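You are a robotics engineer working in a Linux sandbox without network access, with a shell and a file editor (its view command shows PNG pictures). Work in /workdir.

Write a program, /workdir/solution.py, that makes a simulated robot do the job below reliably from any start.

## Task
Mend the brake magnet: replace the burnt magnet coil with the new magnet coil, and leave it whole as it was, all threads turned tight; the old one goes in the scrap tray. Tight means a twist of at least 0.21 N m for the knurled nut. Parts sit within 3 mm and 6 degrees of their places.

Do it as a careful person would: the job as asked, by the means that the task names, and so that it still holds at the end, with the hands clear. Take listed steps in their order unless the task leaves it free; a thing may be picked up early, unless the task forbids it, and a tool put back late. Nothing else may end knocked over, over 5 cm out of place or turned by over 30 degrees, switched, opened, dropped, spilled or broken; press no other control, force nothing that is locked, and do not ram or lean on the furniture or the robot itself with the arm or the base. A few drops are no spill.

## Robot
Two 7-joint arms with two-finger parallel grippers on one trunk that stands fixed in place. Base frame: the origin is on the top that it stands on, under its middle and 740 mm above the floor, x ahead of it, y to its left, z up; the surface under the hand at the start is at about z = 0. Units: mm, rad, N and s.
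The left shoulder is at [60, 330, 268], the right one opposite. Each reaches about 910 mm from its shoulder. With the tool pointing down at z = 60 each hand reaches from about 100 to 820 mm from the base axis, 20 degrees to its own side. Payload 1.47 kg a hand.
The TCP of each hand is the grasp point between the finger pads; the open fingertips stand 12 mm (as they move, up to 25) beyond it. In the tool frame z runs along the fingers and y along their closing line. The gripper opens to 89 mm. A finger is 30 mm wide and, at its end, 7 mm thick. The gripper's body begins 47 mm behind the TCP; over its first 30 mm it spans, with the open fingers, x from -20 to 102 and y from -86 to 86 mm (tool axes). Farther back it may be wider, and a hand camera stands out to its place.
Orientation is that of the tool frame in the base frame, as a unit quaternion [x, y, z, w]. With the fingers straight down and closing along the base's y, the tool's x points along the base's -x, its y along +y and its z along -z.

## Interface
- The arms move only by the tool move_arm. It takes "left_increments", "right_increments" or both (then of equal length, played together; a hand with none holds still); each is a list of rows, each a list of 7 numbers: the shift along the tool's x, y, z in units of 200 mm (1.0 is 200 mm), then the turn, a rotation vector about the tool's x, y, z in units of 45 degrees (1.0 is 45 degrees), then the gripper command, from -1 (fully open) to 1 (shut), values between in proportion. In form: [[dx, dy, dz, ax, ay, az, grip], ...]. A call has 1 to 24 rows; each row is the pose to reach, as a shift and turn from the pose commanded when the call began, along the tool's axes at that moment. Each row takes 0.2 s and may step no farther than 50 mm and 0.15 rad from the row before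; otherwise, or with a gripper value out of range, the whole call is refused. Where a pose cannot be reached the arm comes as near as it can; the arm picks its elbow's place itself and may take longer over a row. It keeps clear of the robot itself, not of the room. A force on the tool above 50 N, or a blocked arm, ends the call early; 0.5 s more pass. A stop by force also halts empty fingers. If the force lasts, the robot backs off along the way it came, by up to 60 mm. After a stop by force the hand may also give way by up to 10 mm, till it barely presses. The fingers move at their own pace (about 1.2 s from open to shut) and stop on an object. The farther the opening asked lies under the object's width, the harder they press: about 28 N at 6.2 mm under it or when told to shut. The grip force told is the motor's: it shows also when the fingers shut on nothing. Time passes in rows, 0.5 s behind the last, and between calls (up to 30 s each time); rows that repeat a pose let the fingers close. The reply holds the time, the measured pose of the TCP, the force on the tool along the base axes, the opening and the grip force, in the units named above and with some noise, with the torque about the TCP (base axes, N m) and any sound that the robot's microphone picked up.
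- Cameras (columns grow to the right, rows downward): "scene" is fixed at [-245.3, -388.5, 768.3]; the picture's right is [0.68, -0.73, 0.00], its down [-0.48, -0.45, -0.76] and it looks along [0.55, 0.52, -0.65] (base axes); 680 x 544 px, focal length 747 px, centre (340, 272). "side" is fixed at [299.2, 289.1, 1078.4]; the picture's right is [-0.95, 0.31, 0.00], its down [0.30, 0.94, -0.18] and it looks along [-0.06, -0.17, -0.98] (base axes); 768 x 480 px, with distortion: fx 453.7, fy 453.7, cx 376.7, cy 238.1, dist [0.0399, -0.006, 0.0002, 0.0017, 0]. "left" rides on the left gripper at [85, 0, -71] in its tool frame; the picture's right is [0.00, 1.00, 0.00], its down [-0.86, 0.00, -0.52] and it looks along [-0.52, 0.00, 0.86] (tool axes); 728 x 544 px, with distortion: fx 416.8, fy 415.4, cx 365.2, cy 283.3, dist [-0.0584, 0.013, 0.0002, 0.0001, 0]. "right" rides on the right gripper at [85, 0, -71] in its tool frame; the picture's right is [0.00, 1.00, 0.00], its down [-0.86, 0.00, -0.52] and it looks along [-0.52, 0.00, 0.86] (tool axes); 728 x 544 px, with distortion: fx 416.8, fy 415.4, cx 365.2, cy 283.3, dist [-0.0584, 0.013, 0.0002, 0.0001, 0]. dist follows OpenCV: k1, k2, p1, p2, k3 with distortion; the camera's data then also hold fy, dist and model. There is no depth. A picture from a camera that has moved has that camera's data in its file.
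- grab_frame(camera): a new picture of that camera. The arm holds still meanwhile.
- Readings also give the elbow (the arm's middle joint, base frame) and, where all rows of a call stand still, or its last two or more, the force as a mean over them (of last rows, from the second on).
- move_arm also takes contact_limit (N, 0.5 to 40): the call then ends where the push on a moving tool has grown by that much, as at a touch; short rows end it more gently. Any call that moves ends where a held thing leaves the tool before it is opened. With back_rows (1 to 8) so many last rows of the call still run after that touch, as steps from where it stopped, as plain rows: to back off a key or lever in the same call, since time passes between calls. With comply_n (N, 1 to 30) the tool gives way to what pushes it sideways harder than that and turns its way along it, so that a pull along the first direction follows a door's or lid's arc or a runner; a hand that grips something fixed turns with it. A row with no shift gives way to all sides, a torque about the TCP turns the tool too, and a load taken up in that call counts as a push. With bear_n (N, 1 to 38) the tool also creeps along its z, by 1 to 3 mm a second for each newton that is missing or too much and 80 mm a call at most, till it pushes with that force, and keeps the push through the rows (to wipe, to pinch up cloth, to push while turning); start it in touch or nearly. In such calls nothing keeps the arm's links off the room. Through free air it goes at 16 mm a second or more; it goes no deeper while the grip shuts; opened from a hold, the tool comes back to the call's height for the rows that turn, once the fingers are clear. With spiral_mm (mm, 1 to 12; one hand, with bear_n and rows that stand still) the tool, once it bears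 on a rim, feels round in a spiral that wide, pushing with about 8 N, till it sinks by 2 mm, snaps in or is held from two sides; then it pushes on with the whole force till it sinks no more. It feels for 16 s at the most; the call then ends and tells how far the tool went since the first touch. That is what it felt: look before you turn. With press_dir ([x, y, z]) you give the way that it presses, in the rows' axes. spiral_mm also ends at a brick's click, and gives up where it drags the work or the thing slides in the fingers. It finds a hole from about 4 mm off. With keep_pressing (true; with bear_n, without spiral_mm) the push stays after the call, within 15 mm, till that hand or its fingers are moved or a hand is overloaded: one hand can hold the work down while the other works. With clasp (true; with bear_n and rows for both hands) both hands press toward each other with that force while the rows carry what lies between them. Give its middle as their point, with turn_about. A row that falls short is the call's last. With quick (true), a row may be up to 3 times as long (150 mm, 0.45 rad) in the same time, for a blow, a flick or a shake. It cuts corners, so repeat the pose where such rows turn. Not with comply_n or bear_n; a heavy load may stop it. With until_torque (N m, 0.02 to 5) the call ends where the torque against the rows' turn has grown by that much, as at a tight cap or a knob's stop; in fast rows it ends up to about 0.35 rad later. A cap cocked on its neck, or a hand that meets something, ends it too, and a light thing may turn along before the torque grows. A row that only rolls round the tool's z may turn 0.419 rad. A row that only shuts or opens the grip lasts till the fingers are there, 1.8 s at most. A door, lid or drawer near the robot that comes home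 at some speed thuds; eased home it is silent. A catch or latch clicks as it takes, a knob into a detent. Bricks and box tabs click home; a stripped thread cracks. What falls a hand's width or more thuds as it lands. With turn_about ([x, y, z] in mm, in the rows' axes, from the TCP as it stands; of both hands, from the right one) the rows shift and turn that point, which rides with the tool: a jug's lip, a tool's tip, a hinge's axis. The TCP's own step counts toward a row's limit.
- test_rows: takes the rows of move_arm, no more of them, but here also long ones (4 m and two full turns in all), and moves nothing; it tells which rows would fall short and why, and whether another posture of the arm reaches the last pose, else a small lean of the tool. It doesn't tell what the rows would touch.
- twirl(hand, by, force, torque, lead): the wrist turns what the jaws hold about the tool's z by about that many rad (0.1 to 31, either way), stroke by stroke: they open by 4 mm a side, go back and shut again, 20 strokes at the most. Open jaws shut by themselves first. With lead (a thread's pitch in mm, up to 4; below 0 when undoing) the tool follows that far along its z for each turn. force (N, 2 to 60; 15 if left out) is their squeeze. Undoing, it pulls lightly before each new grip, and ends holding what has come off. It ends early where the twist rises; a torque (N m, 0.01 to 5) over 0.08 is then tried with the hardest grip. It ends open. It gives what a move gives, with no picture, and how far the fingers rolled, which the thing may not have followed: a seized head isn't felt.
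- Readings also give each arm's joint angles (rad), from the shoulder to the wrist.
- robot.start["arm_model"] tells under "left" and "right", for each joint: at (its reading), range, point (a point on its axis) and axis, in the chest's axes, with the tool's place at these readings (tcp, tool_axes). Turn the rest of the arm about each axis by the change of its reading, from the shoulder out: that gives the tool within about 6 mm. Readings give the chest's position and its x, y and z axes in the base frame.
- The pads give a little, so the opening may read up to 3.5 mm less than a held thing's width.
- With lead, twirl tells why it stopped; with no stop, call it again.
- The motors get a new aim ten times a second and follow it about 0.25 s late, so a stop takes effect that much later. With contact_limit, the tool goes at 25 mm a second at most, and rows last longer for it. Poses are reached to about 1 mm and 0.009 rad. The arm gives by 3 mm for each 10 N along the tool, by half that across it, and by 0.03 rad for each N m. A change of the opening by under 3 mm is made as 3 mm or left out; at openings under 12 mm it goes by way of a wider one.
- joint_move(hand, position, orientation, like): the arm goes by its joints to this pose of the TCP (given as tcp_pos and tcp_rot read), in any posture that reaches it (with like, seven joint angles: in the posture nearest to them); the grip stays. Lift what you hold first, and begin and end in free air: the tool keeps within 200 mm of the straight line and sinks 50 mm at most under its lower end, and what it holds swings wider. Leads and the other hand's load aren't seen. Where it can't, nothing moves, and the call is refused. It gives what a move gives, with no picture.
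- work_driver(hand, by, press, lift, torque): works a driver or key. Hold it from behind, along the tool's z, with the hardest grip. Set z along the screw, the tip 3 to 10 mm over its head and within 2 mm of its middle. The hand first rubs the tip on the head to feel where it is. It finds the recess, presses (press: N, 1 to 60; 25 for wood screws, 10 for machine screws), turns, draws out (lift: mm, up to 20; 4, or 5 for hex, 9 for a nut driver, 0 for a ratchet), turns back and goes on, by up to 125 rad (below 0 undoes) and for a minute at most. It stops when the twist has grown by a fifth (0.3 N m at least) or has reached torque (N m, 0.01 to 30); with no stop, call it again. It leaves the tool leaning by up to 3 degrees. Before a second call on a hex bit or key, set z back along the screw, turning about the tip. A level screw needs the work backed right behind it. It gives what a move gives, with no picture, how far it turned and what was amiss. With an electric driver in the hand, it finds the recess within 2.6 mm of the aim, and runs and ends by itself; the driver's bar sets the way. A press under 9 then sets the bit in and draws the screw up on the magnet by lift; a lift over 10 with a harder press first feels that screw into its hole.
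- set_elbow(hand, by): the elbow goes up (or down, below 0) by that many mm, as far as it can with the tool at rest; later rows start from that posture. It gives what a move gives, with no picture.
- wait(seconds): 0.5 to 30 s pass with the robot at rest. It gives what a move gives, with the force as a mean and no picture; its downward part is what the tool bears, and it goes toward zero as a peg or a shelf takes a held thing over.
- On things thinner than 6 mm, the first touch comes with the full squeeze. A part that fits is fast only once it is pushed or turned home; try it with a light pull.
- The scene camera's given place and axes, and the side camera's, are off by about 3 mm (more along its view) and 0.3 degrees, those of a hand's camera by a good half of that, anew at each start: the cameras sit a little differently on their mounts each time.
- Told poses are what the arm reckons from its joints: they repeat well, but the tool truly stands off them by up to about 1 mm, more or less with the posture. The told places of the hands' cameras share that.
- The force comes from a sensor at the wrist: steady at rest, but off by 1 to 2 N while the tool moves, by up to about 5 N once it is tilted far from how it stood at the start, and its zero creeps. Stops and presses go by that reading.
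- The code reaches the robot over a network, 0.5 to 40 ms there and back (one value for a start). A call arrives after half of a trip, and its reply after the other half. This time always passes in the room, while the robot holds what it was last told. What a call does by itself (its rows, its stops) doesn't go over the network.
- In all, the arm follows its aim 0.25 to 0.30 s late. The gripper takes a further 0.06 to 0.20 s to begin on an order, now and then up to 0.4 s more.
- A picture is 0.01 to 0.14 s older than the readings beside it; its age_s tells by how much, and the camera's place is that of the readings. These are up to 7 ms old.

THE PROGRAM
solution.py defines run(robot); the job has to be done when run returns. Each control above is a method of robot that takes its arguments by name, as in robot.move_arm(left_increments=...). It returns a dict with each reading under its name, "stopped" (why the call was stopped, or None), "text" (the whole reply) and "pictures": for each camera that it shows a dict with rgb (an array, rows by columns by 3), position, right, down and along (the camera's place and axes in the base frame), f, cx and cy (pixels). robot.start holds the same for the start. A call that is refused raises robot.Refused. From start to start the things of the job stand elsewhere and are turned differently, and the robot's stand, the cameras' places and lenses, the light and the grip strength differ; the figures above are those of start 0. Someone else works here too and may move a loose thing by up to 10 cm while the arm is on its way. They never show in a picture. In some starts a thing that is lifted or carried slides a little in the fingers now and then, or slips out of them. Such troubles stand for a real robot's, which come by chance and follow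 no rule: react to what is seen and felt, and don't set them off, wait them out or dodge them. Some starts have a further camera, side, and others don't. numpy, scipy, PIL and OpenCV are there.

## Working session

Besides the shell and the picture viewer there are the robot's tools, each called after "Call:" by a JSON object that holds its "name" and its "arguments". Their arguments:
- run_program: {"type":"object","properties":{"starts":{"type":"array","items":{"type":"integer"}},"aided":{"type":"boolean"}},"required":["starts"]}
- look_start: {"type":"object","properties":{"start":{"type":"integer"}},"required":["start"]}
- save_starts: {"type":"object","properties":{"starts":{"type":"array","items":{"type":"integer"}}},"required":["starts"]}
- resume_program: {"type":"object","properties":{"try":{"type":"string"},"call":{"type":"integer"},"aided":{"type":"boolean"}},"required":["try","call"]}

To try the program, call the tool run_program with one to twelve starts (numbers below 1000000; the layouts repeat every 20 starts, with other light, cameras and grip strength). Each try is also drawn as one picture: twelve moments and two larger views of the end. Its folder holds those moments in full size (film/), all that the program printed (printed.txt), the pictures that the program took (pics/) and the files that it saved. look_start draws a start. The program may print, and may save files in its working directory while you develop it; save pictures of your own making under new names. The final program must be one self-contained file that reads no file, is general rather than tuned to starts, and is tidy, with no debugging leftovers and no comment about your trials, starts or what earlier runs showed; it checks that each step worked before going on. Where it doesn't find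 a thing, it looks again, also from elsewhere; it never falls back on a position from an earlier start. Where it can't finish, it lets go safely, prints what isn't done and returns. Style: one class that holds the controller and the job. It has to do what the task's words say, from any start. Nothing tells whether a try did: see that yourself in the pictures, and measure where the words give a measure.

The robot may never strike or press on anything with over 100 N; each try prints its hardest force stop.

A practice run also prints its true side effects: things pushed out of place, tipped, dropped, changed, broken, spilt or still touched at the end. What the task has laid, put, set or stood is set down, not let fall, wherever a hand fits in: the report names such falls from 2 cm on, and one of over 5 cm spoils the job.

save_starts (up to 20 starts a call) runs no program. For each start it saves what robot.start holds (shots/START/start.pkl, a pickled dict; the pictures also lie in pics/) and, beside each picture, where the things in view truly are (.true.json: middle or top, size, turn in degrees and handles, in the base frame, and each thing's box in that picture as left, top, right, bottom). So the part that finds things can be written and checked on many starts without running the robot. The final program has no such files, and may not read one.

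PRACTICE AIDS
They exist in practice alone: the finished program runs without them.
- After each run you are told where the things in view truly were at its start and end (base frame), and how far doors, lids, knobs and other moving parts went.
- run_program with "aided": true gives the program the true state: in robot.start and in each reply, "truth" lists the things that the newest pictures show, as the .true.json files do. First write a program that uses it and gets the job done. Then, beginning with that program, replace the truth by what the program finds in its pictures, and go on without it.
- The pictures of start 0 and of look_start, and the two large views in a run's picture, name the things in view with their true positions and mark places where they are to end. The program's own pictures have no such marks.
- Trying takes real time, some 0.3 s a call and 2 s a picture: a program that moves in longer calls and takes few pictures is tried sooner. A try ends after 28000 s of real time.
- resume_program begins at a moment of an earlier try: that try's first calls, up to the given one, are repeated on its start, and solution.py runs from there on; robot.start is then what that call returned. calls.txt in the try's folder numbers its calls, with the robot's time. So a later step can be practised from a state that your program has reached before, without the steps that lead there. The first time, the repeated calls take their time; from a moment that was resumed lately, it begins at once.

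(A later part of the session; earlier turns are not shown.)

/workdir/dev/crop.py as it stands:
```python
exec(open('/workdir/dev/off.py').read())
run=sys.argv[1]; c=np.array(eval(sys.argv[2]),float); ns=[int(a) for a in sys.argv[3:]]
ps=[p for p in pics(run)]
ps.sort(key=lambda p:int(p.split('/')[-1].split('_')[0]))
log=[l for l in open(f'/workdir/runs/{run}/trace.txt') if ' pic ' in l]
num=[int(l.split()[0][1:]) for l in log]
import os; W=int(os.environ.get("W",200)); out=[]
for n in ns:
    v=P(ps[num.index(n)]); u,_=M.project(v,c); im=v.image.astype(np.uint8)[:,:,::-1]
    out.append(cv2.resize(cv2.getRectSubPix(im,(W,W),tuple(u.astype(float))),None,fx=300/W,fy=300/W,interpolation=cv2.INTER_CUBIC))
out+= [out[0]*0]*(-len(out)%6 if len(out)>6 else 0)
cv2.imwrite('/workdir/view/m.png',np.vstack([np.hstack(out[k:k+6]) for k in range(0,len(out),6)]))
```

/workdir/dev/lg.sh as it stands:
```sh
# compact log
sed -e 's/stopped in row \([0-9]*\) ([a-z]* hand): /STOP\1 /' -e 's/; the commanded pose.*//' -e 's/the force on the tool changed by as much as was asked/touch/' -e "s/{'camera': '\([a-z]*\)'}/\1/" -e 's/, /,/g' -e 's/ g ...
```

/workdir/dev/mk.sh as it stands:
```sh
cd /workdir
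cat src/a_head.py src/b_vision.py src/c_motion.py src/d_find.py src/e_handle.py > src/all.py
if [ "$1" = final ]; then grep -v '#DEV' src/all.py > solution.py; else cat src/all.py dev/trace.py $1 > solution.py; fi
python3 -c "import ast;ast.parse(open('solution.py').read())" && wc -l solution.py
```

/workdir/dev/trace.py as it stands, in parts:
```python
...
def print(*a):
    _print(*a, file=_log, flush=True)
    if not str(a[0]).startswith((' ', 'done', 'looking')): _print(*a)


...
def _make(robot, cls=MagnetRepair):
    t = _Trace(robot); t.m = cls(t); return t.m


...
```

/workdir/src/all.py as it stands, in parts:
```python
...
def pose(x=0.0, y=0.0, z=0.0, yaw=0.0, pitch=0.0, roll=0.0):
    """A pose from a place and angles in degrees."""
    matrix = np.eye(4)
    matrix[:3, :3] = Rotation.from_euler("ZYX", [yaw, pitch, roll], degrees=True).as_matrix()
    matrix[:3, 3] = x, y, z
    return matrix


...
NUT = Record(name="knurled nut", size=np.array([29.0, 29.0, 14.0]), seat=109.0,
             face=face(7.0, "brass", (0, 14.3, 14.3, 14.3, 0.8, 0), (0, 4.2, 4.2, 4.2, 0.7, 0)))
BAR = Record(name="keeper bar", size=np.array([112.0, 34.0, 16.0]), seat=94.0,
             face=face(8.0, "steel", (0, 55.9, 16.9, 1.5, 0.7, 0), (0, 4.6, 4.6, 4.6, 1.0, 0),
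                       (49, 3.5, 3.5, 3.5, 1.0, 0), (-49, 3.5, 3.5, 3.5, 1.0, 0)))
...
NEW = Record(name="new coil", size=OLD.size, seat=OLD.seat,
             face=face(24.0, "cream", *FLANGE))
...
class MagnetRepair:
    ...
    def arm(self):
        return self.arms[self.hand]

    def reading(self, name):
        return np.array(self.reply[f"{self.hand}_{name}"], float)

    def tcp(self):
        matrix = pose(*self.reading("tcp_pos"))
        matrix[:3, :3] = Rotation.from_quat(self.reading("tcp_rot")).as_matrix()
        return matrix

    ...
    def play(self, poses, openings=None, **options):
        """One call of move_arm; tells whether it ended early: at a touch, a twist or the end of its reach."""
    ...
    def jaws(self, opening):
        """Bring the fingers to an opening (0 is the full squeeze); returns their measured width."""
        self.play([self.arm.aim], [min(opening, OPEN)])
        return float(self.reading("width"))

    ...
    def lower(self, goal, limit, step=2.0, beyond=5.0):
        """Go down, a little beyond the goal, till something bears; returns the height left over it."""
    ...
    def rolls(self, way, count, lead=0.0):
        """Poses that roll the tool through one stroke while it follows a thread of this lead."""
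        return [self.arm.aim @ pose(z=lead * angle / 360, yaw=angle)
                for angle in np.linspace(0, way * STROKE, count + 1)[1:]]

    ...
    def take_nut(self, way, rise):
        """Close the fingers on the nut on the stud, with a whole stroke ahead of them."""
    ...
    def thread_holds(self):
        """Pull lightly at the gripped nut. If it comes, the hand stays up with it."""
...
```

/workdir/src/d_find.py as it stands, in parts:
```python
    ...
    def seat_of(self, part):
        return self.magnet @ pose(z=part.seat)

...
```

```bash
cd /workdir && grep -h -B6 -A1 "entered" runs/02[5-7]*/trace.txt | grep -v "pic right" | sed -e 's/stopped in row \([0-9]*\) ([a-z]* hand): /STOP\1 /' -e 's/; the commanded pose.*//' -e 's/the force on the tool changed by as much as was asked/touch/' -e 's/<set_nut_on_stud<screw_nut_on//' | grep -E "TRUE|held|slide|feel|entered" | cut -c1-150
```

```text
   held [-1.97  0.2  21.54] [ 0.04  0.   -1.  ]
  .228 418s r slide<lower n10 p=[245.8, 1.5, 141.2] yaw=79.8 t=2 F=[0.3, 0.5, 0.5] Tz=0.01 w=28.8 q3=0.3 STOP8 touch
  .229 420s r slide<lower n4 p=[245.7, 1.3, 141.1] yaw=79.8 t=2 F=[0.3, 0.4, 0.7] Tz=0.01 w=28.8 q3=0.3 STOP3 touch
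  .230 426s r feel_in n3 p=[244.9, 0.3, 136.0] yaw=79.3 t=2 F=[0.6, 0.9, 0.8] Tz=0.01 w=28.8 q3=0.3 the right tool went since the first touch: [-1.1, 
   entered 5.385051399080538
   held [-1.7   0.21 20.44] [ 0.03  0.   -1.  ]
  .277 427s r slide<lower n10 p=[145.1, 49.8, 140.5] yaw=96.3 t=2 F=[0.1, -0.6, 0.8] Tz=0.0 w=28.8 q3=0.3 STOP8 touch
  .278 428s r slide<lower n4 p=[145.1, 49.6, 140.4] yaw=96.3 t=2 F=[0.1, -0.7, 0.8] Tz=0.0 w=28.8 q3=0.3 STOP3 touch
  .279 435s r feel_in n3 p=[145.0, 48.8, 135.9] yaw=96.3 t=1 F=[-0.2, -0.5, 0.6] Tz=0.0 w=28.8 q3=0.3 the right tool went since the first touch: [-0.1
   entered 6.4101427743333375
   TRUE held [ 0.58 -0.13 19.1 ] 0
   held [ 0.75  0.54 19.38] [ 0.  0. -1.]
  .200 348s r slide<lower n10 p=[145.1, 99.8, 136.1] yaw=98.1 t=0 F=[0.1, -0.3, 0.3] Tz=0.01 w=28.8 q3=0.6 STOP10 touch
   entered 7.720794801017405
   TRUE held [ 0.5  -0.04 18.8 ] 0
   held [-1.67 -0.61 20.63] [ 0.02  0.   -1.  ]
  .222 416s r slide<lower n10 p=[244.9, 100.6, 136.7] yaw=265.5 t=1 F=[-1.4, 3.3, -0.3] Tz=0.0 w=29.1 q3=0.5 STOP10 touch
   entered 7.031446161499616
   TRUE held [-1.34  0.43 19.2 ] 0
   held [-2.64 -0.32 20.39] [-0.04 -0.   -1.  ]
  .218 380s r slide<lower n10 p=[192.9, 48.4, 136.4] yaw=209.2 t=2 F=[0.5, 0.5, 1.5] Tz=-0.02 w=28.3 q3=0.4 STOP10 touch
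   entered 7.099867245543493
   held [-1.51 -0.83 20.74] [ 0.02 -0.   -1.  ]
  .185 351s r slide<lower n9 p=[246.3, 100.1, 140.9] yaw=55.8 t=2 F=[0.0, -0.4, 0.1] Tz=-0.01 w=28.9 q3=0.5 STOP7 touch
  .186 352s r slide<lower n4 p=[246.2, 99.9, 140.8] yaw=55.8 t=2 F=[-0.1, -0.5, -0.1] Tz=-0.01 w=28.9 q3=0.5 STOP3 touch
  .187 357s r feel_in n3 p=[244.8, 98.6, 136.0] yaw=55.7 t=2 F=[0.0, 0.0, 0.4] Tz=0.0 w=28.9 q3=0.5 the right tool went since the first touch: [-1.2, 
   entered 6.207685639395862
   held [-2.95 -0.05 21.47] [ 0.07 -0.   -1.  ]
  .209 371s r slide<lower n9 p=[245.2, 0.2, 141.2] yaw=140.1 t=4 F=[0.6, 0.4, 0.9] Tz=0.0 w=29.1 q3=-0.2 STOP8 touch
  .210 372s r slide<lower n4 p=[245.2, 0.2, 141.2] yaw=140.1 t=4 F=[0.7, 0.3, 1.0] Tz=0.01 w=29.1 q3=-0.2 STOP3 touch
  .211 376s r feel_in n3 p=[246.9, -1.3, 135.7] yaw=139.9 t=4 F=[0.9, 1.0, 1.2] Tz=-0.02 w=29.1 q3=-0.2 the right tool went since the first touch: [1.
   entered 5.066572024310233
   held [-1.03 -0.8  20.81] [ 0.04 -0.   -1.  ]
  .272 433s r slide<lower n9 p=[145.2, 49.9, 140.1] yaw=66.3 t=2 F=[-0.8, -0.9, 0.7] Tz=0.01 w=29.2 q3=0.6 STOP8 touch
  .273 434s r slide<lower n4 p=[145.2, 49.9, 140.2] yaw=66.3 t=2 F=[-0.5, -0.6, 1.0] Tz=0.01 w=29.2 q3=0.6 STOP3 touch
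  .274 440s r feel_in n3 p=[144.7, 48.9, 136.0] yaw=65.9 t=2 F=[-0.1, -0.7, 0.9] Tz=-0.02 w=29.2 q3=0.6 the right tool went since the first touch: [-0
   entered 6.158667980909371
   held [-1.19 -0.77 20.05] [ 0.01 -0.   -1.  ]
  .201 368s r slide<lower n10 p=[244.6, -0.1, 139.7] yaw=80.0 t=0 F=[-0.3, -0.2, 0.1] Tz=0.0 w=28.8 q3=-0.2 STOP8 touch
  .202 369s r slide<lower n4 p=[244.6, -0.2, 139.6] yaw=80.0 t=0 F=[-0.4, -0.1, 0.2] Tz=-0.01 w=28.8 q3=-0.2 STOP3 touch
  .203 376s r feel_in n3 p=[244.3, -1.2, 135.5] yaw=79.4 t=1 F=[0.7, -0.5, 0.8] Tz=-0.02 w=28.8 q3=-0.2 the right tool went since the first touch: [-0
   entered 6.440196153657894
   held [-2.34  0.32 20.82] [-0.03 -0.   -1.  ]
  .245 404s r slide<lower n9 p=[247.0, -46.8, 140.8] yaw=75.2 t=2 F=[-0.4, -0.5, -0.5] Tz=0.0 w=28.8 q3=0.2 STOP8 touch
  .246 404s r slide<lower n4 p=[246.9, -46.9, 140.7] yaw=75.2 t=2 F=[-0.6, -0.5, -0.2] Tz=0.0 w=28.8 q3=0.2 STOP3 touch
  .247 409s r feel_in n3 p=[245.6, -48.0, 136.3] yaw=75.4 t=1 F=[0.0, 0.6, 0.0] Tz=-0.02 w=28.8 q3=0.2 the right tool went since the first touch: [-1.
   entered 6.533156945013872
   TRUE held [ 0.51  0.16 19.  ] 0
   held [-0.47 -1.08 20.5 ] [ 0.01 -0.   -1.  ]
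  .251 398s r slide<lower n9 p=[195.1, 99.7, 139.1] yaw=121.8 t=0 F=[0.2, -0.4, -1.0] Tz=0.01 w=28.9 q3=0.1 STOP8 touch
  .252 399s r slide<lower n3 p=[195.4, 99.5, 136.1] yaw=121.8 t=0 F=[0.0, -0.6, 0.1] Tz=-0.01 w=28.9 q3=0.1 STOP3 touch
   entered 6.580252497358316
   held [-1.54  0.42 20.55] [ 0.02  0.   -1.  ]
  .321 496s r slide<lower n10 p=[194.7, 101.4, 140.0] yaw=91.9 t=1 F=[-0.3, -0.7, -0.1] Tz=0.0 w=29.2 q3=0.5 STOP9 touch
  .322 497s r slide<lower n4 p=[194.7, 101.4, 140.0] yaw=91.9 t=1 F=[-0.3, -0.5, 0.1] Tz=0.0 w=29.2 q3=0.5 STOP2 touch
  .323 502s r feel_in n3 p=[194.9, 100.1, 136.3] yaw=91.9 t=2 F=[0.1, 0.0, 0.3] Tz=0.0 w=29.2 q3=0.5 the right tool went since the first touch: [0.0, 
   entered 6.703123385979808
   held [-0.21 -0.42 20.77] [ 0.04 -0.   -1.  ]
  .187 327s r slide<lower n10 p=[245.4, 97.7, 139.9] yaw=85.5 t=2 F=[-0.3, -0.4, 0.0] Tz=-0.03 w=29.1 q3=0.6 STOP9 touch
  .188 328s r slide<lower n4 p=[245.4, 97.6, 139.8] yaw=85.5 t=2 F=[0.0, -0.4, 0.1] Tz=-0.02 w=29.1 q3=0.6 STOP3 touch
  .189 334s r feel_in n3 p=[245.2, 96.9, 136.1] yaw=85.5 t=3 F=[0.5, 0.0, 0.7] Tz=-0.03 w=29.1 q3=0.6 the right tool went since the first touch: [0.0,
   entered 6.335014679172247
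   held [-1.47  0.18 19.96] [ 0.04  0.   -1.  ]
  .271 439s r slide<lower n10 p=[245.4, 0.4, 140.3] yaw=79.9 t=2 F=[-0.6, -0.4, 0.3] Tz=-0.01 w=28.8 q3=0.1 STOP8 touch
  .272 440s r slide<lower n4 p=[245.4, 0.3, 140.2] yaw=79.9 t=2 F=[-0.5, -0.3, 0.4] Tz=0.0 w=28.8 q3=0.1 STOP2 touch
  .273 447s r feel_in n3 p=[244.9, -0.7, 135.9] yaw=79.6 t=2 F=[0.3, 0.3, 0.7] Tz=-0.02 w=28.8 q3=0.1 the right tool went since the first touch: [-0.6
   entered 6.910967977435405
   held [-0.05 -0.5  19.79] [ 0.03  0.   -1.  ]
  .210 367s r slide<lower n10 p=[195.2, 49.9, 139.4] yaw=89.5 t=2 F=[0.2, -0.4, 0.4] Tz=-0.01 w=29.0 q3=0.5 STOP8 touch
  .211 368s r slide<lower n4 p=[195.2, 49.8, 139.2] yaw=89.5 t=2 F=[0.2, -0.1, 0.2] Tz=-0.01 w=29.0 q3=0.5 STOP3 touch
  .212 373s r feel_in n3 p=[195.2, 49.0, 135.5] yaw=89.3 t=2 F=[0.7, 0.1, 0.7] Tz=0.0 w=29.0 q3=0.5 the right tool went since the first touch: [-0.2, 
   entered 6.72423724964824
   held [-1.83  0.63 20.45] [ 0.03  0.   -1.  ]
  .303 460s r slide<lower n9 p=[145.1, 50.0, 140.0] yaw=66.5 t=2 F=[-0.7, -0.6, 0.3] Tz=0.0 w=29.3 q3=0.5 STOP8 touch
  .304 461s r slide<lower n4 p=[145.1, 50.0, 140.0] yaw=66.5 t=2 F=[-0.6, -0.4, 0.6] Tz=0.0 w=29.3 q3=0.5 STOP2 touch
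  .305 468s r feel_in n3 p=[144.8, 49.6, 136.2] yaw=66.3 t=2 F=[0.4, -0.3, 0.8] Tz=0.0 w=29.3 q3=0.5 the right tool went since the first touch: [-0.5,
   entered 6.69366090785195
   held [-0.87 -0.99 20.21] [-0.05 -0.   -1.  ]
  .284 399s r slide<lower n10 p=[146.0, 51.6, 139.5] yaw=66.5 t=3 F=[0.0, -0.8, 0.6] Tz=0.0 w=29.2 q3=0.0 STOP8 touch
  .285 400s r slide<lower n4 p=[145.9, 51.5, 139.3] yaw=66.5 t=3 F=[-0.3, -0.8, 0.6] Tz=0.0 w=29.2 q3=0.0 STOP3 touch
  .286 405s r feel_in n3 p=[145.4, 50.7, 135.6] yaw=66.4 t=3 F=[-0.5, -0.3, 1.3] Tz=0.02 w=29.2 q3=0.0 the right tool went since the first touch: [-0.
   entered 6.440226445179377
   TRUE held [ 0.97  0.15 19.3 ] 0
   held [ 0.52 -0.98 19.93] [-0. -0. -1.]
  .254 415s r slide<lower n9 p=[195.6, 99.1, 136.4] yaw=121.6 t=0 F=[0.0, 0.1, 0.1] Tz=0.01 w=28.9 q3=0.2 STOP9 touch
   entered 7.459977575107956
   held [-0.22  0.35 21.2 ] [ 0.04 -0.   -1.  ]
  .294 453s r slide<lower n9 p=[195.3, 50.0, 140.7] yaw=239.2 t=2 F=[1.3, 1.5, 0.1] Tz=-0.02 w=29.3 q3=0.5 STOP9 touch
  .295 454s r slide<lower n4 p=[195.7, 50.4, 140.1] yaw=239.2 t=2 F=[2.2, 3.3, -2.0] Tz=-0.02 w=29.3 q3=0.5 STOP3 touch
  .296 473s r feel_in n3 p=[195.7, 51.1, 128.0] yaw=239.7 t=3 F=[1.9, 1.3, 3.4] Tz=-0.02 w=29.3 q3=0.5 the right tool went since the first touch: [-0.
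   entered -2.189155759406759
```

```bash
cd /workdir && grep -n -E "TRUE|trying|looking|found|done" runs/027_start2/trace.txt | cut -c1-230 | head -40; echo; grep -l -E "TRUE.*nut.*'tilt': 1[0-9][0-9]" runs/*/trace.txt; grep -B1 "in hand knurled" runs/*/trace.txt | grep -E "TRUE held.* 1[0-9][0-9]$"
```

```text
33:done: find the magnet, the new coil and the tray
86:trying again: the knurled nut slipped out of the fingers
88:looking for the knurled nut
92:   TRUE {'name': 'knurled nut', 'centre': [207.0, 86.0, 109.0], 'yaw': -128.0, 'tilt': 180, 'foot_top_z': [102.0, 116.0]}
95:   TRUE {'name': 'knurled nut', 'centre': [207.0, 86.0, 109.0], 'yaw': -128.0, 'tilt': 180, 'foot_top_z': [102.0, 116.0]}
98:   TRUE {'name': 'knurled nut', 'centre': [207.0, 86.0, 109.0], 'yaw': -128.0, 'tilt': 180, 'foot_top_z': [102.0, 116.0]}
101:   TRUE {'name': 'knurled nut', 'centre': [207.0, 86.0, 109.0], 'yaw': -128.0, 'tilt': 180, 'foot_top_z': [102.0, 116.0]}
104:   TRUE {'name': 'knurled nut', 'centre': [207.0, 86.0, 109.0], 'yaw': -128.0, 'tilt': 180, 'foot_top_z': [102.0, 116.0]}
107:   TRUE {'name': 'knurled nut', 'centre': [207.0, 86.0, 109.0], 'yaw': -128.0, 'tilt': 180, 'foot_top_z': [102.0, 116.0]}
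109:   found [[ -0.02  -0.01   1.  ]
121:   TRUE held [ 1.43 -0.44 20.5 ] 179
129:done: take the nut off
141:   TRUE held [ 0.51  0.58 18.6 ] 0
149:done: take the keeper bar off
160:   TRUE held [ 0.71  0.35 16.4 ] 1
163:   TRUE held [ 0.15  0.45 17.2 ] 0
175:done: put the burnt coil in the scrap tray
186:trying again: the new coil slipped out of the fingers
189:looking for the new coil
195:   TRUE {'name': 'magnet coil', 'centre': [170.0, 188.0, 24.0], 'yaw': 170.0, 'tilt': 0, 'foot_top_z': [0.0, 48.0]}
213:   TRUE {'name': 'magnet coil', 'centre': [170.0, 188.0, 24.0], 'yaw': 170.0, 'tilt': 0, 'foot_top_z': [0.0, 48.0]}
216:   TRUE {'name': 'magnet coil', 'centre': [170.0, 188.0, 24.0], 'yaw': 170.0, 'tilt': 0, 'foot_top_z': [0.0, 48.0]}
219:   found [[ -0.     0.     1.  ]
231:   TRUE held [ 0.12  0.03 16.9 ] 0
241:done: put the new coil on the core
252:trying again: the keeper bar was missed
254:looking for the keeper bar
259:   TRUE {'name': 'keeper bar', 'centre': [321.0, -135.0, 8.0], 'yaw': -60.0, 'tilt': 0, 'foot_top_z': [0.0, 16.0]}
263:   TRUE {'name': 'keeper bar', 'centre': [321.0, -135.0, 8.0], 'yaw': -60.0, 'tilt': 0, 'foot_top_z': [0.0, 16.0]}
266:   TRUE {'name': 'keeper bar', 'centre': [321.0, -135.0, 8.0], 'yaw': -60.0, 'tilt': 0, 'foot_top_z': [0.0, 16.0]}
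269:   TRUE {'name': 'keeper bar', 'centre': [321.0, -135.0, 8.0], 'yaw': -60.0, 'tilt': 0, 'foot_top_z': [0.0, 16.0]}
272:   TRUE {'name': 'keeper bar', 'centre': [321.0, -135.0, 8.0], 'yaw': -60.0, 'tilt': 0, 'foot_top_z': [0.0, 16.0]}
275:   TRUE {'name': 'keeper bar', 'centre': [321.0, -135.0, 8.0], 'yaw': -60.0, 'tilt': 0, 'foot_top_z': [0.0, 16.0]}
278:   found [[  -0.     -0.      1.  ]
292:   TRUE held [ 2.2   0.12 19.2 ] 0
302:done: put the keeper bar back
313:   TRUE held [ 0.81 -0.   19.6 ] 180
409:trying again: the nut took a twist of only 0.02 N m
495:trying again: the nut took a twist of only 0.02 N m
581:trying again: the nut took a twist of only 0.02 N m

runs/027_start2/trace.txt
runs/027_start2/trace.txt-   TRUE held [ 1.43 -0.44 20.5 ] 179
runs/027_start2/trace.txt-   TRUE held [ 0.81 -0.   19.6 ] 180
```

```bash
cd /workdir && grep " pic " runs/027_start2/trace.txt | awk '{print $1,$4}' | tr '\n' ' ' | cut -c1-2500; W=110 python3 dev/crop.py 027_start2 '(195,50,112)' $(grep " pic " runs/027_start2/trace.txt | grep -E "nut_rise|see_in_hand<learn_bias<unscrew" | awk '{print substr($1,2)}' | head -4) 292
```

```text
.6 picture<survey<find_everything .10 picture<survey<find_everything .14 picture<survey<find_everything .18 picture<survey<find_everything .22 picture<survey<find_everything .26 picture<survey<find_everything .30 picture<survey<find_everything .31 picture<survey<find_everything .32 picture<survey<find_everything .35 picture<look_from<look_at<gauge_magnet .38 picture<gauge_magnet<find_everything .41 picture<gauge_magnet<find_everything .44 picture<gauge_magnet<find_everything .47 picture<nut_rise<unscrew_nut .52 picture<see_in_hand<learn_bias<unscrew_nut .96 picture<look_from<look_round<search .99 picture<look_from<look_round<search .102 picture<look_from<look_round<search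 .105 picture<look_from<look_round<search .108 picture<look_from<look_round<search .111 picture<look_from<look_round<search .123 picture<see_in_hand<regauge<set_down .133 picture<see_in_hand<learn_bias<pick .140 picture<see_in_hand<regauge<set_down .150 picture<see_in_hand<learn_bias<pick .156 picture<look_from<look_at<find_tray .159 picture<see_in_hand<regauge<set_down .168 picture<look_from<look_at<find_tray .175 picture<approach<pick<fetch .188 picture<look_from<look_round<search .206 picture<look_from<look_round<search .210 picture<look_from<look_round<search .215 picture<approach<pick<fetch .224 picture<see_in_hand<regauge<bring_over_stud .229 picture<check_home<put_on .234 picture<approach<pick<fetch .245 picture<look_from<look_round<search .249 picture<look_from<look_round<search .252 picture<look_from<look_round<search .255 picture<look_from<look_round<search .258 picture<look_from<look_round<search .261 picture<look_from<look_round<search .266 picture<approach<pick<fetch .275 picture<see_in_hand<regauge<bring_over_stud .280 picture<check_home<put_on .284 picture<approach<pick<fetch .292 picture<see_in_hand<regauge<bring_over_stud .303 picture<nut_rise<screw_nut_on .387 picture<nut_rise<screw_nut_on .471 picture<nut_rise<screw_nut_on .555 picture<nut_rise<screw_nut_on .639 picture<nut_rise<screw_nut_on .727 picture<nut_rise<screw_nut_on .815 picture<nut_rise<screw_nut_on .903 picture<nut_rise<screw_nut_on .991 picture<nut_rise<screw_nut_on .1075 picture<nut_rise<screw_nut_on 
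```

View /workdir/view/m.png

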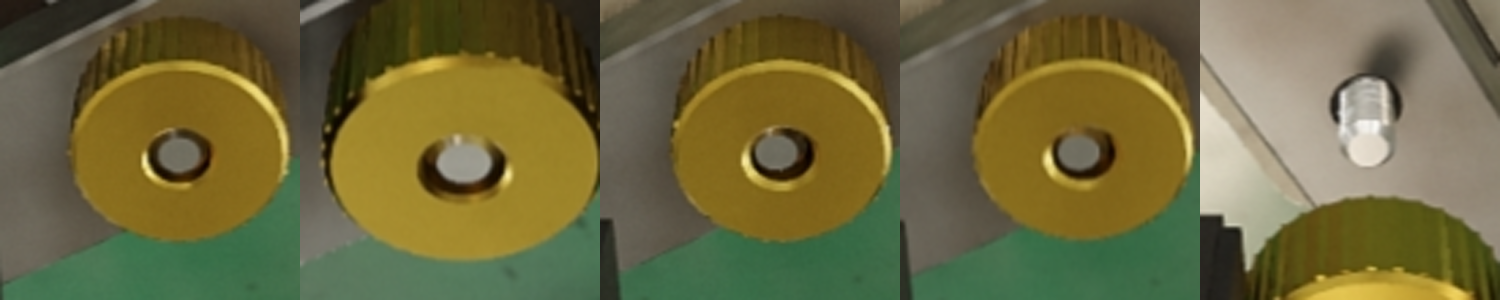

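```bash
cd /workdir && grep -n "^  \.\(29[0-9]\|30[0-9]\) " runs/027_start2/trace.txt | cut -c1-60 | head -3; cat > dev/x_flip.py <<'EOF'

def run(robot):
    m = _make(robot)
    m.hand = "right"
    m.arm.opening = 40.0
    m.magnet = pose(194.8, 48.98, 0, 90)
    m.camera_error["right"] = np.array([-2.2, -0.03, -0.39, -0.37/57.3, -0.21/57.3, -0.02/57.3])
    m.strange[:] = False
    m.sweep = 60.3
    for part in (NUT, BAR, NEW):
        m.where[part.name] = m.seat_of(part)
    def st(tag): _print(tag, m.tcp()[:3, 3], m.reading("contact_force"), m.reading("wrist_torque")[2], m.reply["text"][-200:].split("\n")[-1][:0])
    m.take_nut(1, 0.0); st("gripped")
    m.arm.aim = m.tcp()
    base = m.arm.aim
    for z in (2, 4, 6, 8, 10, 14, 20):
        m.play([pose(z=z) @ base] * 3); st(f"up {z}")
    h = m.lower(base, 3.0, step=1.0, beyond=0.0); st(f"lowered {h}")
    for z in (12, 10, 8, 6, 4):
        m.play([pose(z=z) @ base] * 2)
        m.play([m.arm.aim @ pose(yaw=a) for a in np.linspace(0, 160, 9)[1:]]); st(f"turned at {z}")
        m.play([m.arm.aim @ pose(yaw=-a) for a in np.linspace(0, 160, 9)[1:]]); st(f"back at {z}")
EOF
sh dev/mk.sh dev/x_flip.py
```

```text
311:  .291 450s r travel<bring_over_stud<set_nut_on_stud<scr
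312:  .292 pic right picture<see_in_hand<regauge<bring_over_
316:  .293 451s r travel<bring_over_stud<set_nut_on_stud<scr
1433 solution.py
```

Call:
{"name": "resume_program", "arguments": {"try": "027_start2", "call": 303, "aided": true}}

```text
start 2: the program ran to its end; ended at 538 s after 30 calls; force stops 0; side effects: brake nut is still touched; picture: runs/028_start2/film.png
truly, at the start (base frame, mm): magnet coil middle [184.0, 199.0, 24.0], turned 171.0 degrees; keeper bar middle [195.0, 50.0, 94.0], turned -90.0 degrees; knurled nut middle [195.0, 50.0, 109.0], turned -90.0 degrees; burnt magnet coil middle [195.0, 50.0, 58.0], turned -90.0 degrees; scrap tray top [200.0, -200.0, 4.0], turned -90.0 degrees; leaflet middle [452.0, 187.0, 133.0], turned -89.0 degrees; scrap tray middle [200.0, -200.0, 15.0], turned -90.0 degrees; brake motor middle [549.0, -320.0, 82.0], turned -82.0 degrees
truly, at the end (base frame, mm): magnet coil middle [196.0, 50.0, 58.0], turned 90.0 degrees; keeper bar middle [195.0, 50.0, 94.0], turned -90.0 degrees; knurled nut middle [195.0, 49.0, 109.0], turned 5.0 degrees; burnt magnet coil middle [207.0, -182.0, 28.0], turned -90.0 degrees; scrap tray top [200.0, -200.0, 4.0], turned -90.0 degrees; scrap tray middle [200.0, -200.0, 15.0], turned -90.0 degrees; leaflet middle [452.0, 187.0, 133.0], turned -89.0 degrees
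gripped [195.   49.2 128.1] [0.2 0.  0.3] -0.02 
up 2 [194.7  48.7 129.9] [ 0.2  0.  -0.7] -0.02 
up 4 [194.6  48.9 131.8] [ 0.2  0.1 -0.6] -0.02 
up 6 [194.9  49.  134.4] [ 0.  -0.1 -0.8] -0.02 
up 8 [194.9  48.8 136.4] [ 0.1 -0.1 -0.6] -0.02 
up 10 [194.8  49.1 138.2] [ 0.4  0.  -0.6] -0.01 
up 14 [195.   49.2 141.8] [ 0.2 -0.1 -0.6] -0.03 
up 20 [195.   48.7 148. ] [ 0.2 -0.2 -0.5] -0.02 
lowered 3.0999999999999943 [195.   49.1 131.2] [0.3 0.1 0.7] -0.02 
turned at 12 [194.6  49.2 139.7] [-0.2  0.3 -0.3] -0.01 
back at 12 [195.   49.2 139.4] [ 0.4  0.1 -0.6] -0.02 
turned at 10 [194.8  49.2 137.7] [-0.3  0.3 -0.8] -0.02 
back at 10 [195.5  48.9 137.9] [ 0.3  0.4 -0.7] -0.02 
turned at 8 [194.7  49.2 135.5] [-0.2  1.  -1.2] -0.02 
back at 8 [195.   49.2 135.6] [ 0.4  0.2 -0.5] -0.01 
turned at 6 [194.8  49.  133.6] [-0.1  0.4 -0.5] -0.02 
back at 6 [195.   49.  133.5] [ 0.3  0.4 -0.8] -0.02 
turned at 4 [194.8  49.1 132.5] [0.  0.2 0.1] -0.01 
back at 4 [195.2  48.9 132.5] [ 0.8 -0.3  0.4] -0.02
```

```bash
cd /workdir && sh dev/lg.sh runs/028_start2 200 | sed -n 14,24p; cat > dev/x_flip.py <<'EOF'

def run(robot):
    m = _make(robot)
    m.hand = "right"
    m.arm.opening = 40.0
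    m.magnet = pose(194.8, 48.98, 0, 90)
    m.camera_error["right"] = np.array([-2.2, -0.03, -0.39, -0.37/57.3, -0.21/57.3, -0.02/57.3])
    m.strange[:] = False
    m.sweep = 60.3
    for part in (NUT, BAR, NEW):
        m.where[part.name] = m.seat_of(part)
    def st(tag): _print(tag, m.tcp()[:3, 3], m.reading("contact_force"), m.reading("wrist_torque")[2], [l for l in m.reply["text"].split("\n") if "sound" in l or "click" in l or "crack" in l])
    m.take_nut(1, 0.0); st("gripped")
    m.arm.aim = m.tcp()
    base = m.arm.aim
    m.play([pose(z=10) @ base, pose(z=20) @ base]); st("up")
    for z in (14, 12, 11, 10, 9, 8, 7, 6, 5, 4, 3, 2, 1, 0, -1):
        m.play([pose(z=z) @ base] * 3); st(f"down {z}")
        if m.reading("contact_force")[2] > 5: break
    for k in range(5):
        m.play(m.rolls(1, 16), bear_n=4); st("turned")
        m.play([m.tcp()])
        _print(m.thread_holds()); st("pulled")
        m.lower(pose(z=-6) @ m.arm.aim, 3.0, beyond=0.0); st("lowered")
        m.jaws(40)
        m.play(m.rolls(-1, 8)); m.jaws(0); st("regripped")
EOF
sh dev/mk.sh dev/x_flip.py
```

```text
  .14 510s r slide<lower<_run_code<_run_module_as_main n20 p=[195.0,49.1,131.2] yaw=149.5 t=0 F=[0.2,0.0,0.7] Tz=-0.02 w=28.8 q3=0.5 STOP20 touch
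  .15 511s r slide<lower<_run_code<_run_module_as_main n4 p=[195.0,49.1,131.2] yaw=149.5 t=0 F=[0.3,0.1,0.7] Tz=-0.02 w=28.8 q3=0.5 STOP4 touch
  .16 512s r _run_code<_run_module_as_main n2 p=[194.9,49.0,140.1] yaw=149.5 t=0 F=[1.5,1.8,-0.3] Tz=-0.02 w=28.8 q3=0.5
  .17 514s r _run_code<_run_module_as_main n8 p=[194.6,49.2,139.7] yaw=-10.6 t=0 F=[-0.2,0.3,-0.3] Tz=-0.01 w=28.8 q3=0.6
  .18 517s r _run_code<_run_module_as_main n8 p=[195.0,49.2,139.4] yaw=149.4 t=0 F=[0.4,0.1,-0.6] Tz=-0.02 w=28.8 q3=0.5
  .19 518s r _run_code<_run_module_as_main n2 p=[195.2,49.2,138.2] yaw=149.1 t=0 F=[0.2,0.2,-0.6] Tz=-0.02 w=28.8 q3=0.5
  .20 520s r _run_code<_run_module_as_main n8 p=[194.8,49.2,137.7] yaw=-10.4 t=0 F=[-0.3,0.3,-0.8] Tz=-0.02 w=28.8 q3=0.7
  .21 522s r _run_code<_run_module_as_main n8 p=[195.5,48.9,137.9] yaw=149.3 t=0 F=[0.3,0.4,-0.7] Tz=-0.02 w=28.8 q3=0.5
  .22 523s r _run_code<_run_module_as_main n2 p=[195.2,49.1,136.0] yaw=149.1 t=0 F=[0.2,0.2,-0.5] Tz=-0.02 w=28.8 q3=0.5
  .23 525s r _run_code<_run_module_as_main n8 p=[194.7,49.2,135.5] yaw=-10.4 t=0 F=[-0.2,1.0,-1.2] Tz=-0.02 w=28.8 q3=0.7
  .24 527s r _run_code<_run_module_as_main n8 p=[195.0,49.2,135.6] yaw=149.1 t=0 F=[0.4,0.2,-0.5] Tz=-0.01 w=28.8 q3=0.5
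1437 solution.py
```

Call:
{"name": "resume_program", "arguments": {"try": "027_start2", "call": 303, "aided": true}}

```text
start 2: the program ran to its end; ended at 577 s after 60 calls; force stops 0; side effects: brake nut is still touched; picture: runs/029_start2/film.png
truly, at the start (base frame, mm): magnet coil middle [184.0, 199.0, 24.0], turned 171.0 degrees; keeper bar middle [195.0, 50.0, 94.0], turned -90.0 degrees; knurled nut middle [195.0, 50.0, 109.0], turned -90.0 degrees; burnt magnet coil middle [195.0, 50.0, 58.0], turned -90.0 degrees; scrap tray top [200.0, -200.0, 4.0], turned -90.0 degrees; leaflet middle [452.0, 187.0, 133.0], turned -89.0 degrees; scrap tray middle [200.0, -200.0, 15.0], turned -90.0 degrees; brake motor middle [549.0, -320.0, 82.0], turned -82.0 degrees
truly, at the end (base frame, mm): magnet coil middle [196.0, 50.0, 58.0], turned 90.0 degrees; keeper bar middle [195.0, 50.0, 94.0], turned -90.0 degrees; knurled nut middle [195.0, 50.0, 109.0], turned -155.0 degrees; burnt magnet coil middle [207.0, -182.0, 28.0], turned -90.0 degrees; scrap tray top [200.0, -200.0, 4.0], turned -90.0 degrees; scrap tray middle [200.0, -200.0, 15.0], turned -90.0 degrees; leaflet middle [452.0, 187.0, 133.0], turned -89.0 degrees
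gripped [195.   49.4 128.2] [0.2 0.1 0.3] -0.01 []
up [194.9  48.9 148.2] [ 0.2  0.  -0.7] -0.02 []
down 14 [194.9  48.7 142.9] [ 0.2  0.  -0.5] -0.01 []
down 12 [195.   48.6 140.6] [ 0.2 -0.2 -0.6] -0.02 []
down 11 [195.1  48.9 139.5] [ 0.3  0.  -0.5] -0.01 []
down 10 [195.1  49.1 138.2] [ 0.2  0.1 -0.6] -0.01 []
down 9 [195.1  49.1 138. ] [ 0.2 -0.2 -0.5] -0.01 []
down 8 [195.1  48.8 136.3] [ 0.2 -0.1 -0.6] -0.02 []
down 7 [195.2  49.  135.1] [ 0.4  0.2 -0.6] -0.01 []
down 6 [195.2  49.  134.8] [ 0.3 -0.1 -0.5] -0.02 []
down 5 [195.1  48.7 133.6] [ 0.3  0.3 -0.7] -0.02 []
down 4 [195.1  48.8 132.3] [ 0.4  0.3 -0.7] -0.02 []
down 3 [195.1  48.8 131.8] [ 0.1  0.  -0.6] -0.02 []
down 2 [195.2  48.8 130.5] [ 0.2  0.4 -0.6] 0.0 []
down 1 [195.2  48.8 128.9] [ 0.2  0.1 -0.6] -0.01 []
down 0 [195.2  48.8 128.7] [ 0.1  0.  -0.5] -0.01 []
down -1 [195.3  49.1 128.4] [0.3 0.2 2. ] -0.01 []
turned [195.2  49.1 127.7] [0.6 0.2 3.5] 0.01 []
False
pulled [194.9  49.  131.6] [-0.2  0.4 -0.8] -0.02 []
lowered [195.   49.2 127.8] [ 0.2 -0.1  0.5] -0.02 []
regripped [195.2  48.6 127.8] [0.2 0.2 0.1] -0.01 []
turned [195.2  49.1 126.6] [-0.3  0.   4.2] 0.0 []
False
pulled [195.3  49.3 130.3] [-0.3  0.4 -0.8] -0.03 []
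lowered [194.6  49.2 126.6] [0.  0.  0.4] -0.02 []
regripped [195.   49.2 126.4] [ 0.1 -0.3  0. ] -0.01 []
turned [194.9  48.9 126.3] [0.7 0.5 4.1] -0.01 []
False
pulled [195.2  49.1 129.9] [ 0.6  0.9 -1.1] -0.02 []
lowered [195.4  49.1 126.3] [0.  0.  0.5] -0.02 []
regripped [195.3  48.7 126.8] [1.3 1.6 1. ] -0.02 []
turned [195.   49.2 126.4] [1.1 1.  3.8] 0.0 []
False
pulled [194.8  49.1 130.1] [ 0.6  0.8 -1.1] -0.02 []
lowered [194.8  49.4 126.3] [0.1 0.1 0.4] -0.03 []
regripped [194.7  49.2 126.6] [0.6 0.9 0.9] -0.01 []
turned [195.   49.2 126.3] [ 0.7 -0.1  4.4] -0.01 []
False
pulled [195.   49.  130.3] [ 0.7  0.9 -1.1] -0.01 []
lowered [195.2  49.1 126.4] [ 0.  -0.1  0.5] -0.02 []
regripped [195.4  48.9 126.7] [-0.1  0.   1.1] -0.01 []
```

```bash
cd /workdir && grep -h -A2 "TRUE held" runs/01[5-9]*/trace.txt runs/02[0-7]*/trace.txt | grep -v "^--" | paste - - - | sed -e 's/  */ /g' -e 's/in hand//' | awk '{print}' | sort -k8,9 | cut -c1-170 | awk 'NR%1==0' | grep -v "^$" | python3 -c "
import sys,re,numpy as np
rows={}
for l in sys.stdin:
    m=re.match(r'\s*TRUE held \[(.*?)\] (\d+)\s+(\w+ \w+) \[(.*?)\] ([\d.]+)\s+held \[(.*?)\] \[(.*?)\]',l)
    if not m: continue
    t=np.array(m[1].split(),float); e=np.array(m[6].split(),float); ax=np.array(m[7].split(),float)
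    rows.setdefault(m[3],[]).append(np.r_[t,int(m[2]),e-t,np.degrees(ax[0])])
np.set_printoptions(precision=1,suppress=True,linewidth=200)
for k,v in rows.items():
    v=np.array(v); print(k,len(v),'median',np.median(v,0),'sd err',v[:,4:].std(0))
    med=np.median(v,0)
    for r in v:
        if k=='knurled nut' or np.abs(r[:3]-med[:3]).max()>2.2 or 2<r[3]<178: print('   ',r)
"
```

```text
burnt coil 99 median [ 0.2 -0.2 16.8  0.  -0.4 -0.2  0.4  0. ] sd err [0.8 0.7 0.9 2. ]
    [-0.3 -0.6 26.4  7.   0.8 -0.3  0.5  6.9]
    [-0.7 -0.1 19.6  2.   0.3 -0.2  0.  -1.7]
    [-1.1 -0.4 20.3  0.  -1.4 -0.4  2.3  1.1]
    [-1.4 -0.  21.5  3.  -1.4  0.2 -0.8 -6.3]
    [-10.7  -0.1  33.1   1.    0.6  -0.3   0.2   1.1]
    [-2.   0.1 17.2  0.   0.2 -1.3 -0.7  0.6]
    [-2.1 -0.8 17.5  0.   1.6  0.3  0.4  0.6]
    [-2.2 -0.2 27.   8.   1.4 -1.  -0.7 -7.4]
    [-3.4 -0.6 31.2  1.  -0.6  0.1  0.8  1.1]
    [-4.9 -0.8 33.7  1.  -1.2  0.1  0.9  1.1]
    [-7.  -1.2 27.7  1.   0.6  0.1  0.3  1.7]
    [ 2.9 -0.4 16.2  0.  -1.6  0.6  0.2 -0. ]
    [ 0.5 -0.1 19.2  1.  -0.  -0.5 -0.1  1.1]
    [  0.5   0.1  19.3 179.   -0.2   0.6   0.7   0. ]
    [ 0.8  0.3 19.9  2.  -0.9 -1.   0.5  1.7]
    [ 0.8  0.1 20.1  2.  -0.7 -0.3  0.5  3.4]
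    [ 1.1  0.  19.5  3.   0.5 -1.  -2.7  3.4]
    [ 0.8 -0.1 27.   7.  -2.  -0.   0.4  1.1]
    [-5.2 -1.6 25.3  0.  -1.   0.9  0.7  1.7]
    [-3.  -0.8 29.7  0.  -0.7  0.4  1.2  1.1]
    [-5.5 -1.2 24.2  1.  -1.   0.5  0.8  1.7]
keeper bar 60 median [ 0.3 -0.1 19.4  0.  -0.7  0.1  1.   0. ] sd err [1.  0.8 1.  1.5]
    [-0.2  0.5 19.8 60.  -0.1 -1.2  0.5  0. ]
    [-1.2  0.1 22.3  1.   2.3  0.3 -0.  -2.9]
    [ 0.5 -0.2 22.9  0.  -2.5  1.   1.6 -2.9]
    [ 0.7  0.5 23.3  0.  -1.5 -1.4  0.7  0. ]
    [-1.3  0.6 18.7 36.   1.3  0.3  0.9 -0. ]
knurled nut 61 median [ 0.1 -0.1 19.3  0.  -1.3 -0.2  1.2  1.1] sd err [1.  0.8 0.8 1.3]
    [ 0.1 -1.  19.6  0.   0.2  1.3  0.8  0.6]
    [ 1.4  0.3 19.7  0.  -2.5 -1.3  2.3  2.9]
    [ 2.3  0.2 20.2  0.  -3.   0.1 -1.6  4. ]
    [-0.  -0.3 19.1  0.   0.8  0.   0.7  0.6]
    [-0.   0.1 19.3  0.  -1.8  0.5  1.1  1.7]
    [-0.1 -0.1 18.5  0.   0.1 -0.4  1.3  1.7]
    [-0.2 -0.4 20.3  1.  -1.3 -0.5  0.4  1.1]
    [-0.3  0.1 18.9  0.  -1.6  0.5  2.   0.6]
    [-0.3 -0.  18.3  0.  -0.4 -0.9  1.3  0.6]
    [-0.5 -0.2 19.3  0.  -2.2  0.8  2.1  1.7]
    [-0.5 -0.3 18.8  0.  -1.8  0.6  1.2  0.6]
    [-0.5  0.5 19.8  0.  -2.6 -0.3  1.5  1.1]
    [-0.6  0.6 18.8  0.  -1.4  0.1  1.7  0.6]
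    [-0.6  0.1 19.9  0.  -0.9  0.3  0.7  1.1]
    [-0.7 -0.2 19.9  0.  -1.8 -0.4  1.4  1.1]
    [-0.7  0.6 19.8  0.  -1.2 -1.8  0.6  0.6]
    [-0.7 -0.  20.3  0.  -0.  -0.5  0.   1.1]
    [-0.7  0.7 19.   0.  -3.1 -1.2  2.7  4. ]
    [-0.7 -0.2 19.7  0.  -1.4 -0.2 -0.2 -0. ]
    [-0.8  0.1 20.2  0.  -2.  -0.6  0.9  1.1]
    [-0.9 -0.6 20.4  0.  -0.1  0.9  0.4  0.6]
    [-0.9  0.2 26.3  1.   0.4  0.8  0.1  1.1]
    [-1.1 -0.4 22.7  0.   0.9  0.6  1.5  2.3]
    [-1.2  0.2 19.9  0.  -0.8 -0.   1.6  2.3]
    [-1.2  0.3 18.9  0.  -1.6  0.   0.5 -0. ]
    [-1.3  0.4 19.2  0.  -1.3 -0.8  1.2 -2.3]
    [-2.1 -0.1 19.7  0.  -0.2  0.4  1.1 -1.7]
    [ 0.  -0.1 19.1  0.  -1.1 -0.6  1.4  0.6]
    [ 0.  -0.1 19.2  0.  -2.  -1.1  1.1  1.7]
    [ 0.  -0.5 18.5  0.  -1.5  0.7  1.5  2.3]
    [ 0.1  0.1 19.9  0.  -1.2 -1.   0.8  0.6]
    [ 0.1  0.6 18.6  0.  -0.7 -1.4  0.8 -0. ]
    [ 0.1 -0.3 18.8  0.  -2.5  0.8  2.4  2.9]
    [ 0.2 -0.3 18.9  0.  -1.4  0.2  1.3  0.6]
    [ 0.3  0.2 19.6  0.  -1.3 -1.   1.2  2.3]
    [ 0.3  1.1 18.9  0.  -1.7 -1.   1.4  1.1]
    [ 0.4  0.1 19.9  0.  -1.6 -1.3  2.2  2.9]
    [ 0.5 -0.4 19.   0.  -1.4 -0.6  1.2 -2.9]
    [ 0.5 -0.  18.8  0.  -2.2 -0.6  1.8  1.1]
    [ 0.5  0.2 19.   0.  -1.  -1.2  1.5  0.6]
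    [ 0.5 -0.6 19.8  0.  -0.3  0.6 -0.2  0.6]
    [ 0.5 -0.3 19.6  0.  -2.2  0.5  0.8  1.7]
    [ 0.6 -0.1 19.1  0.   0.2  0.7  0.3  0. ]
    [ 0.8 -0.7 19.8  0.  -1.8 -0.   2.1  2.3]
    [ 0.8 -0.5 19.5  0.  -1.2  1.1  0.7  0. ]
    [ 0.9 -0.4 18.9  0.  -1.6 -0.2  1.7  0.6]
    [ 0.9 -0.2 19.2  0.  -0.2 -0.5  0.2  0.6]
    [ 0.9  0.  20.3  0.  -2.2 -0.5  1.7  2.3]
    [ 1.   0.1 19.3  0.  -0.4 -1.1  0.6 -0. ]
    [ 1.  -0.  19.2  0.  -4.  -0.   2.3  4. ]
    [ 1.1 -0.3 19.   0.  -0.9 -0.6  1.1  0.6]
    [ 1.1 -0.1 18.4  0.  -2.3 -0.7  1.7  0.6]
    [ 1.1 -0.3 19.4  0.  -1.3 -0.8  0.4  0.6]
    [ 1.2 -0.5 19.8  0.  -0.6 -0.2  0.3  1.1]
    [ 1.3 -0.4 19.2  0.  -0.5  0.5  0.6  0.6]
    [ 1.4  0.1 19.3  0.  -1.6 -0.2  1.9  2.3]
    [ 1.6 -0.  19.6  0.  -1.8 -0.4  1.2  2.3]
    [ 1.7 -1.1 20.   0.  -0.4  2.   0.2  0.6]
    [  1.4  -0.4  20.5 179.   -2.8   0.6   0.5   1.7]
    [  0.8  -0.   19.6 180.   -1.    0.3   1.6   2.3]
    [-1.6 -0.2 19.1  0.  -0.9 -0.9  0.8 -0.6]
new coil 42 median [ 0.2 -0.2 16.7  0.  -0.9  0.1  0.4  0.6] sd err [0.8 0.8 0.4 9.8]
    [ 0.   0.1 14.9 13.  -0.4 -0.3  0.5 26.9]
    [  2.7  -0.4  17.1   0.   -3.3  -0.2   1.5 -14.3]
    [ 1.8 -0.1 19.1  2.  -1.3  1.3  0.5  2.9]
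```

```bash
cd /workdir && cat dev/off.py; cat dev/t_grip.py | head -40; ls runs | tr '\n' ' '
```

```text
import sys,glob,pickle,time,json
import numpy as np, cv2
from types import SimpleNamespace as NS
np.set_printoptions(precision=2,suppress=True,linewidth=200)
exec(''.join(open(f).read() for f in sorted(glob.glob('/workdir/src/[a-e]_*.py'))))
def fresh(s=0):
    m=MagnetRepair(NS(start=pickle.load(open(f'/workdir/shots/{s%20}/start.pkl','rb')))); return m
M=fresh()
def P(path):
    d=json.load(open(path[:-4]+'.json')); d['rgb']=cv2.imread(path)[:,:,::-1]
    return M.read_picture(d,path[:-4].split('_')[-1])
def pics(run): return [p for p in sorted(glob.glob(f'/workdir/runs/{run}/pics/*.png')) if '/000_' not in p]
def S(T):
    e=Rotation.from_matrix(T[:3,:3]).as_euler('ZYX',degrees=True); return f'{T[:3,3]} {e}'
def draw(view,faces,T,sc=1,im=None):
    if im is None:
        im=cv2.cvtColor(view.image.astype(np.uint8),cv2.COLOR_RGB2BGR)
        if sc!=1: im=cv2.resize(im,None,fx=sc,fy=sc,interpolation=cv2.INTER_CUBIC)
    for f,m in faces:
        uv,_=M.project(view,moved(T@m,f.points))
        for u in uv: cv2.circle(im,tuple(((u+0.5)*sc-0.5).round().astype(int).tolist()),1,(0,0,255),-1)
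    return im
I=np.eye(4)
import re
def load_run(run):
    """the offline model with the run's calibration, and its pictures by call number"""
    global M
    M=fresh(int(run.split('start')[1])); T=open(f'/workdir/runs/{run}/trace.txt').read()
    m=re.search(r' magnet \[(.*?)\] cam \[(.*?)\]',T)
    if m:
        M.magnet=screw(np.array(m[1].split(),float)); M.camera_error['right']=np.array(m[2].split(),float)/np.repeat([1,57.3],3)
    ps=sorted(pics(run),key=lambda p:int(p.split('/')[-1].split('_')[0]))
    log=[l for l in T.split('\n') if ' pic ' in l]
    return {int(l.split()[0][1:]):(p,l.split()[3]) for p,l in zip(ps,log)}
exec(open('/workdir/dev/off.py').read())
M.strange[:]=False
for part in (NUT,BAR,NEW):
  for where in (pose(300,0,part.size[2]/2,20),pose(300,0,part.size[1]/2,20,0,90),pose(300,0,part.size[0]/2,20,90,0),pose(300,0,part.size[2]/2,20,0,180)):
    t=time.time(); g=list(M.grips(part,where)); c=[M.crowding(where@o.grip,o.width+14,part) for o in g]
    o=min(g,key=lambda o:o.cost); print(part.name,len(g),np.isfinite(c).sum(),sum(o.proper for o in g),S(where@o.grip),o.width,round(o.cost,1),round(time.time()-t,2))
    o.held=inv(o.grip); M.load=o
    print('   ',[(round(tilt_of(M.tool_for(s))),180-round(tilt_of(s)),bool(np.isfinite(M.crowding(pose(z=1.5)@M.tool_for(pose(300,0,underside(part,s))@s),o.width+14,part)))) for s in M.stances(True)][:8])
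002_start0 003_start0 004_start0 005_start0 006_start0 007_start0 008_start0 009_start0 010_start0 011_start0 012_start0 013_start0 014_start1 014_start2 014_start3 014_start4 015_start8 016_start4 017_start0 017_start11 017_start12 017_start2 017_start4 017_start5 017_start6 017_start8 018_start4 019_start0 020_start0 020_start1 020_start10 020_start11 020_start12 020_start2 020_start3 020_start8 021_start0 022_start10 025_start10 025_start11 025_start5 025_start6 025_start7 025_start9 026_start110 026_start111 026_start13 026_start14 026_start15 026_start16 026_start17 026_start18 026_start19 027_start11 027_start111 027_start15 027_start2 028_start2 029_start2 
```

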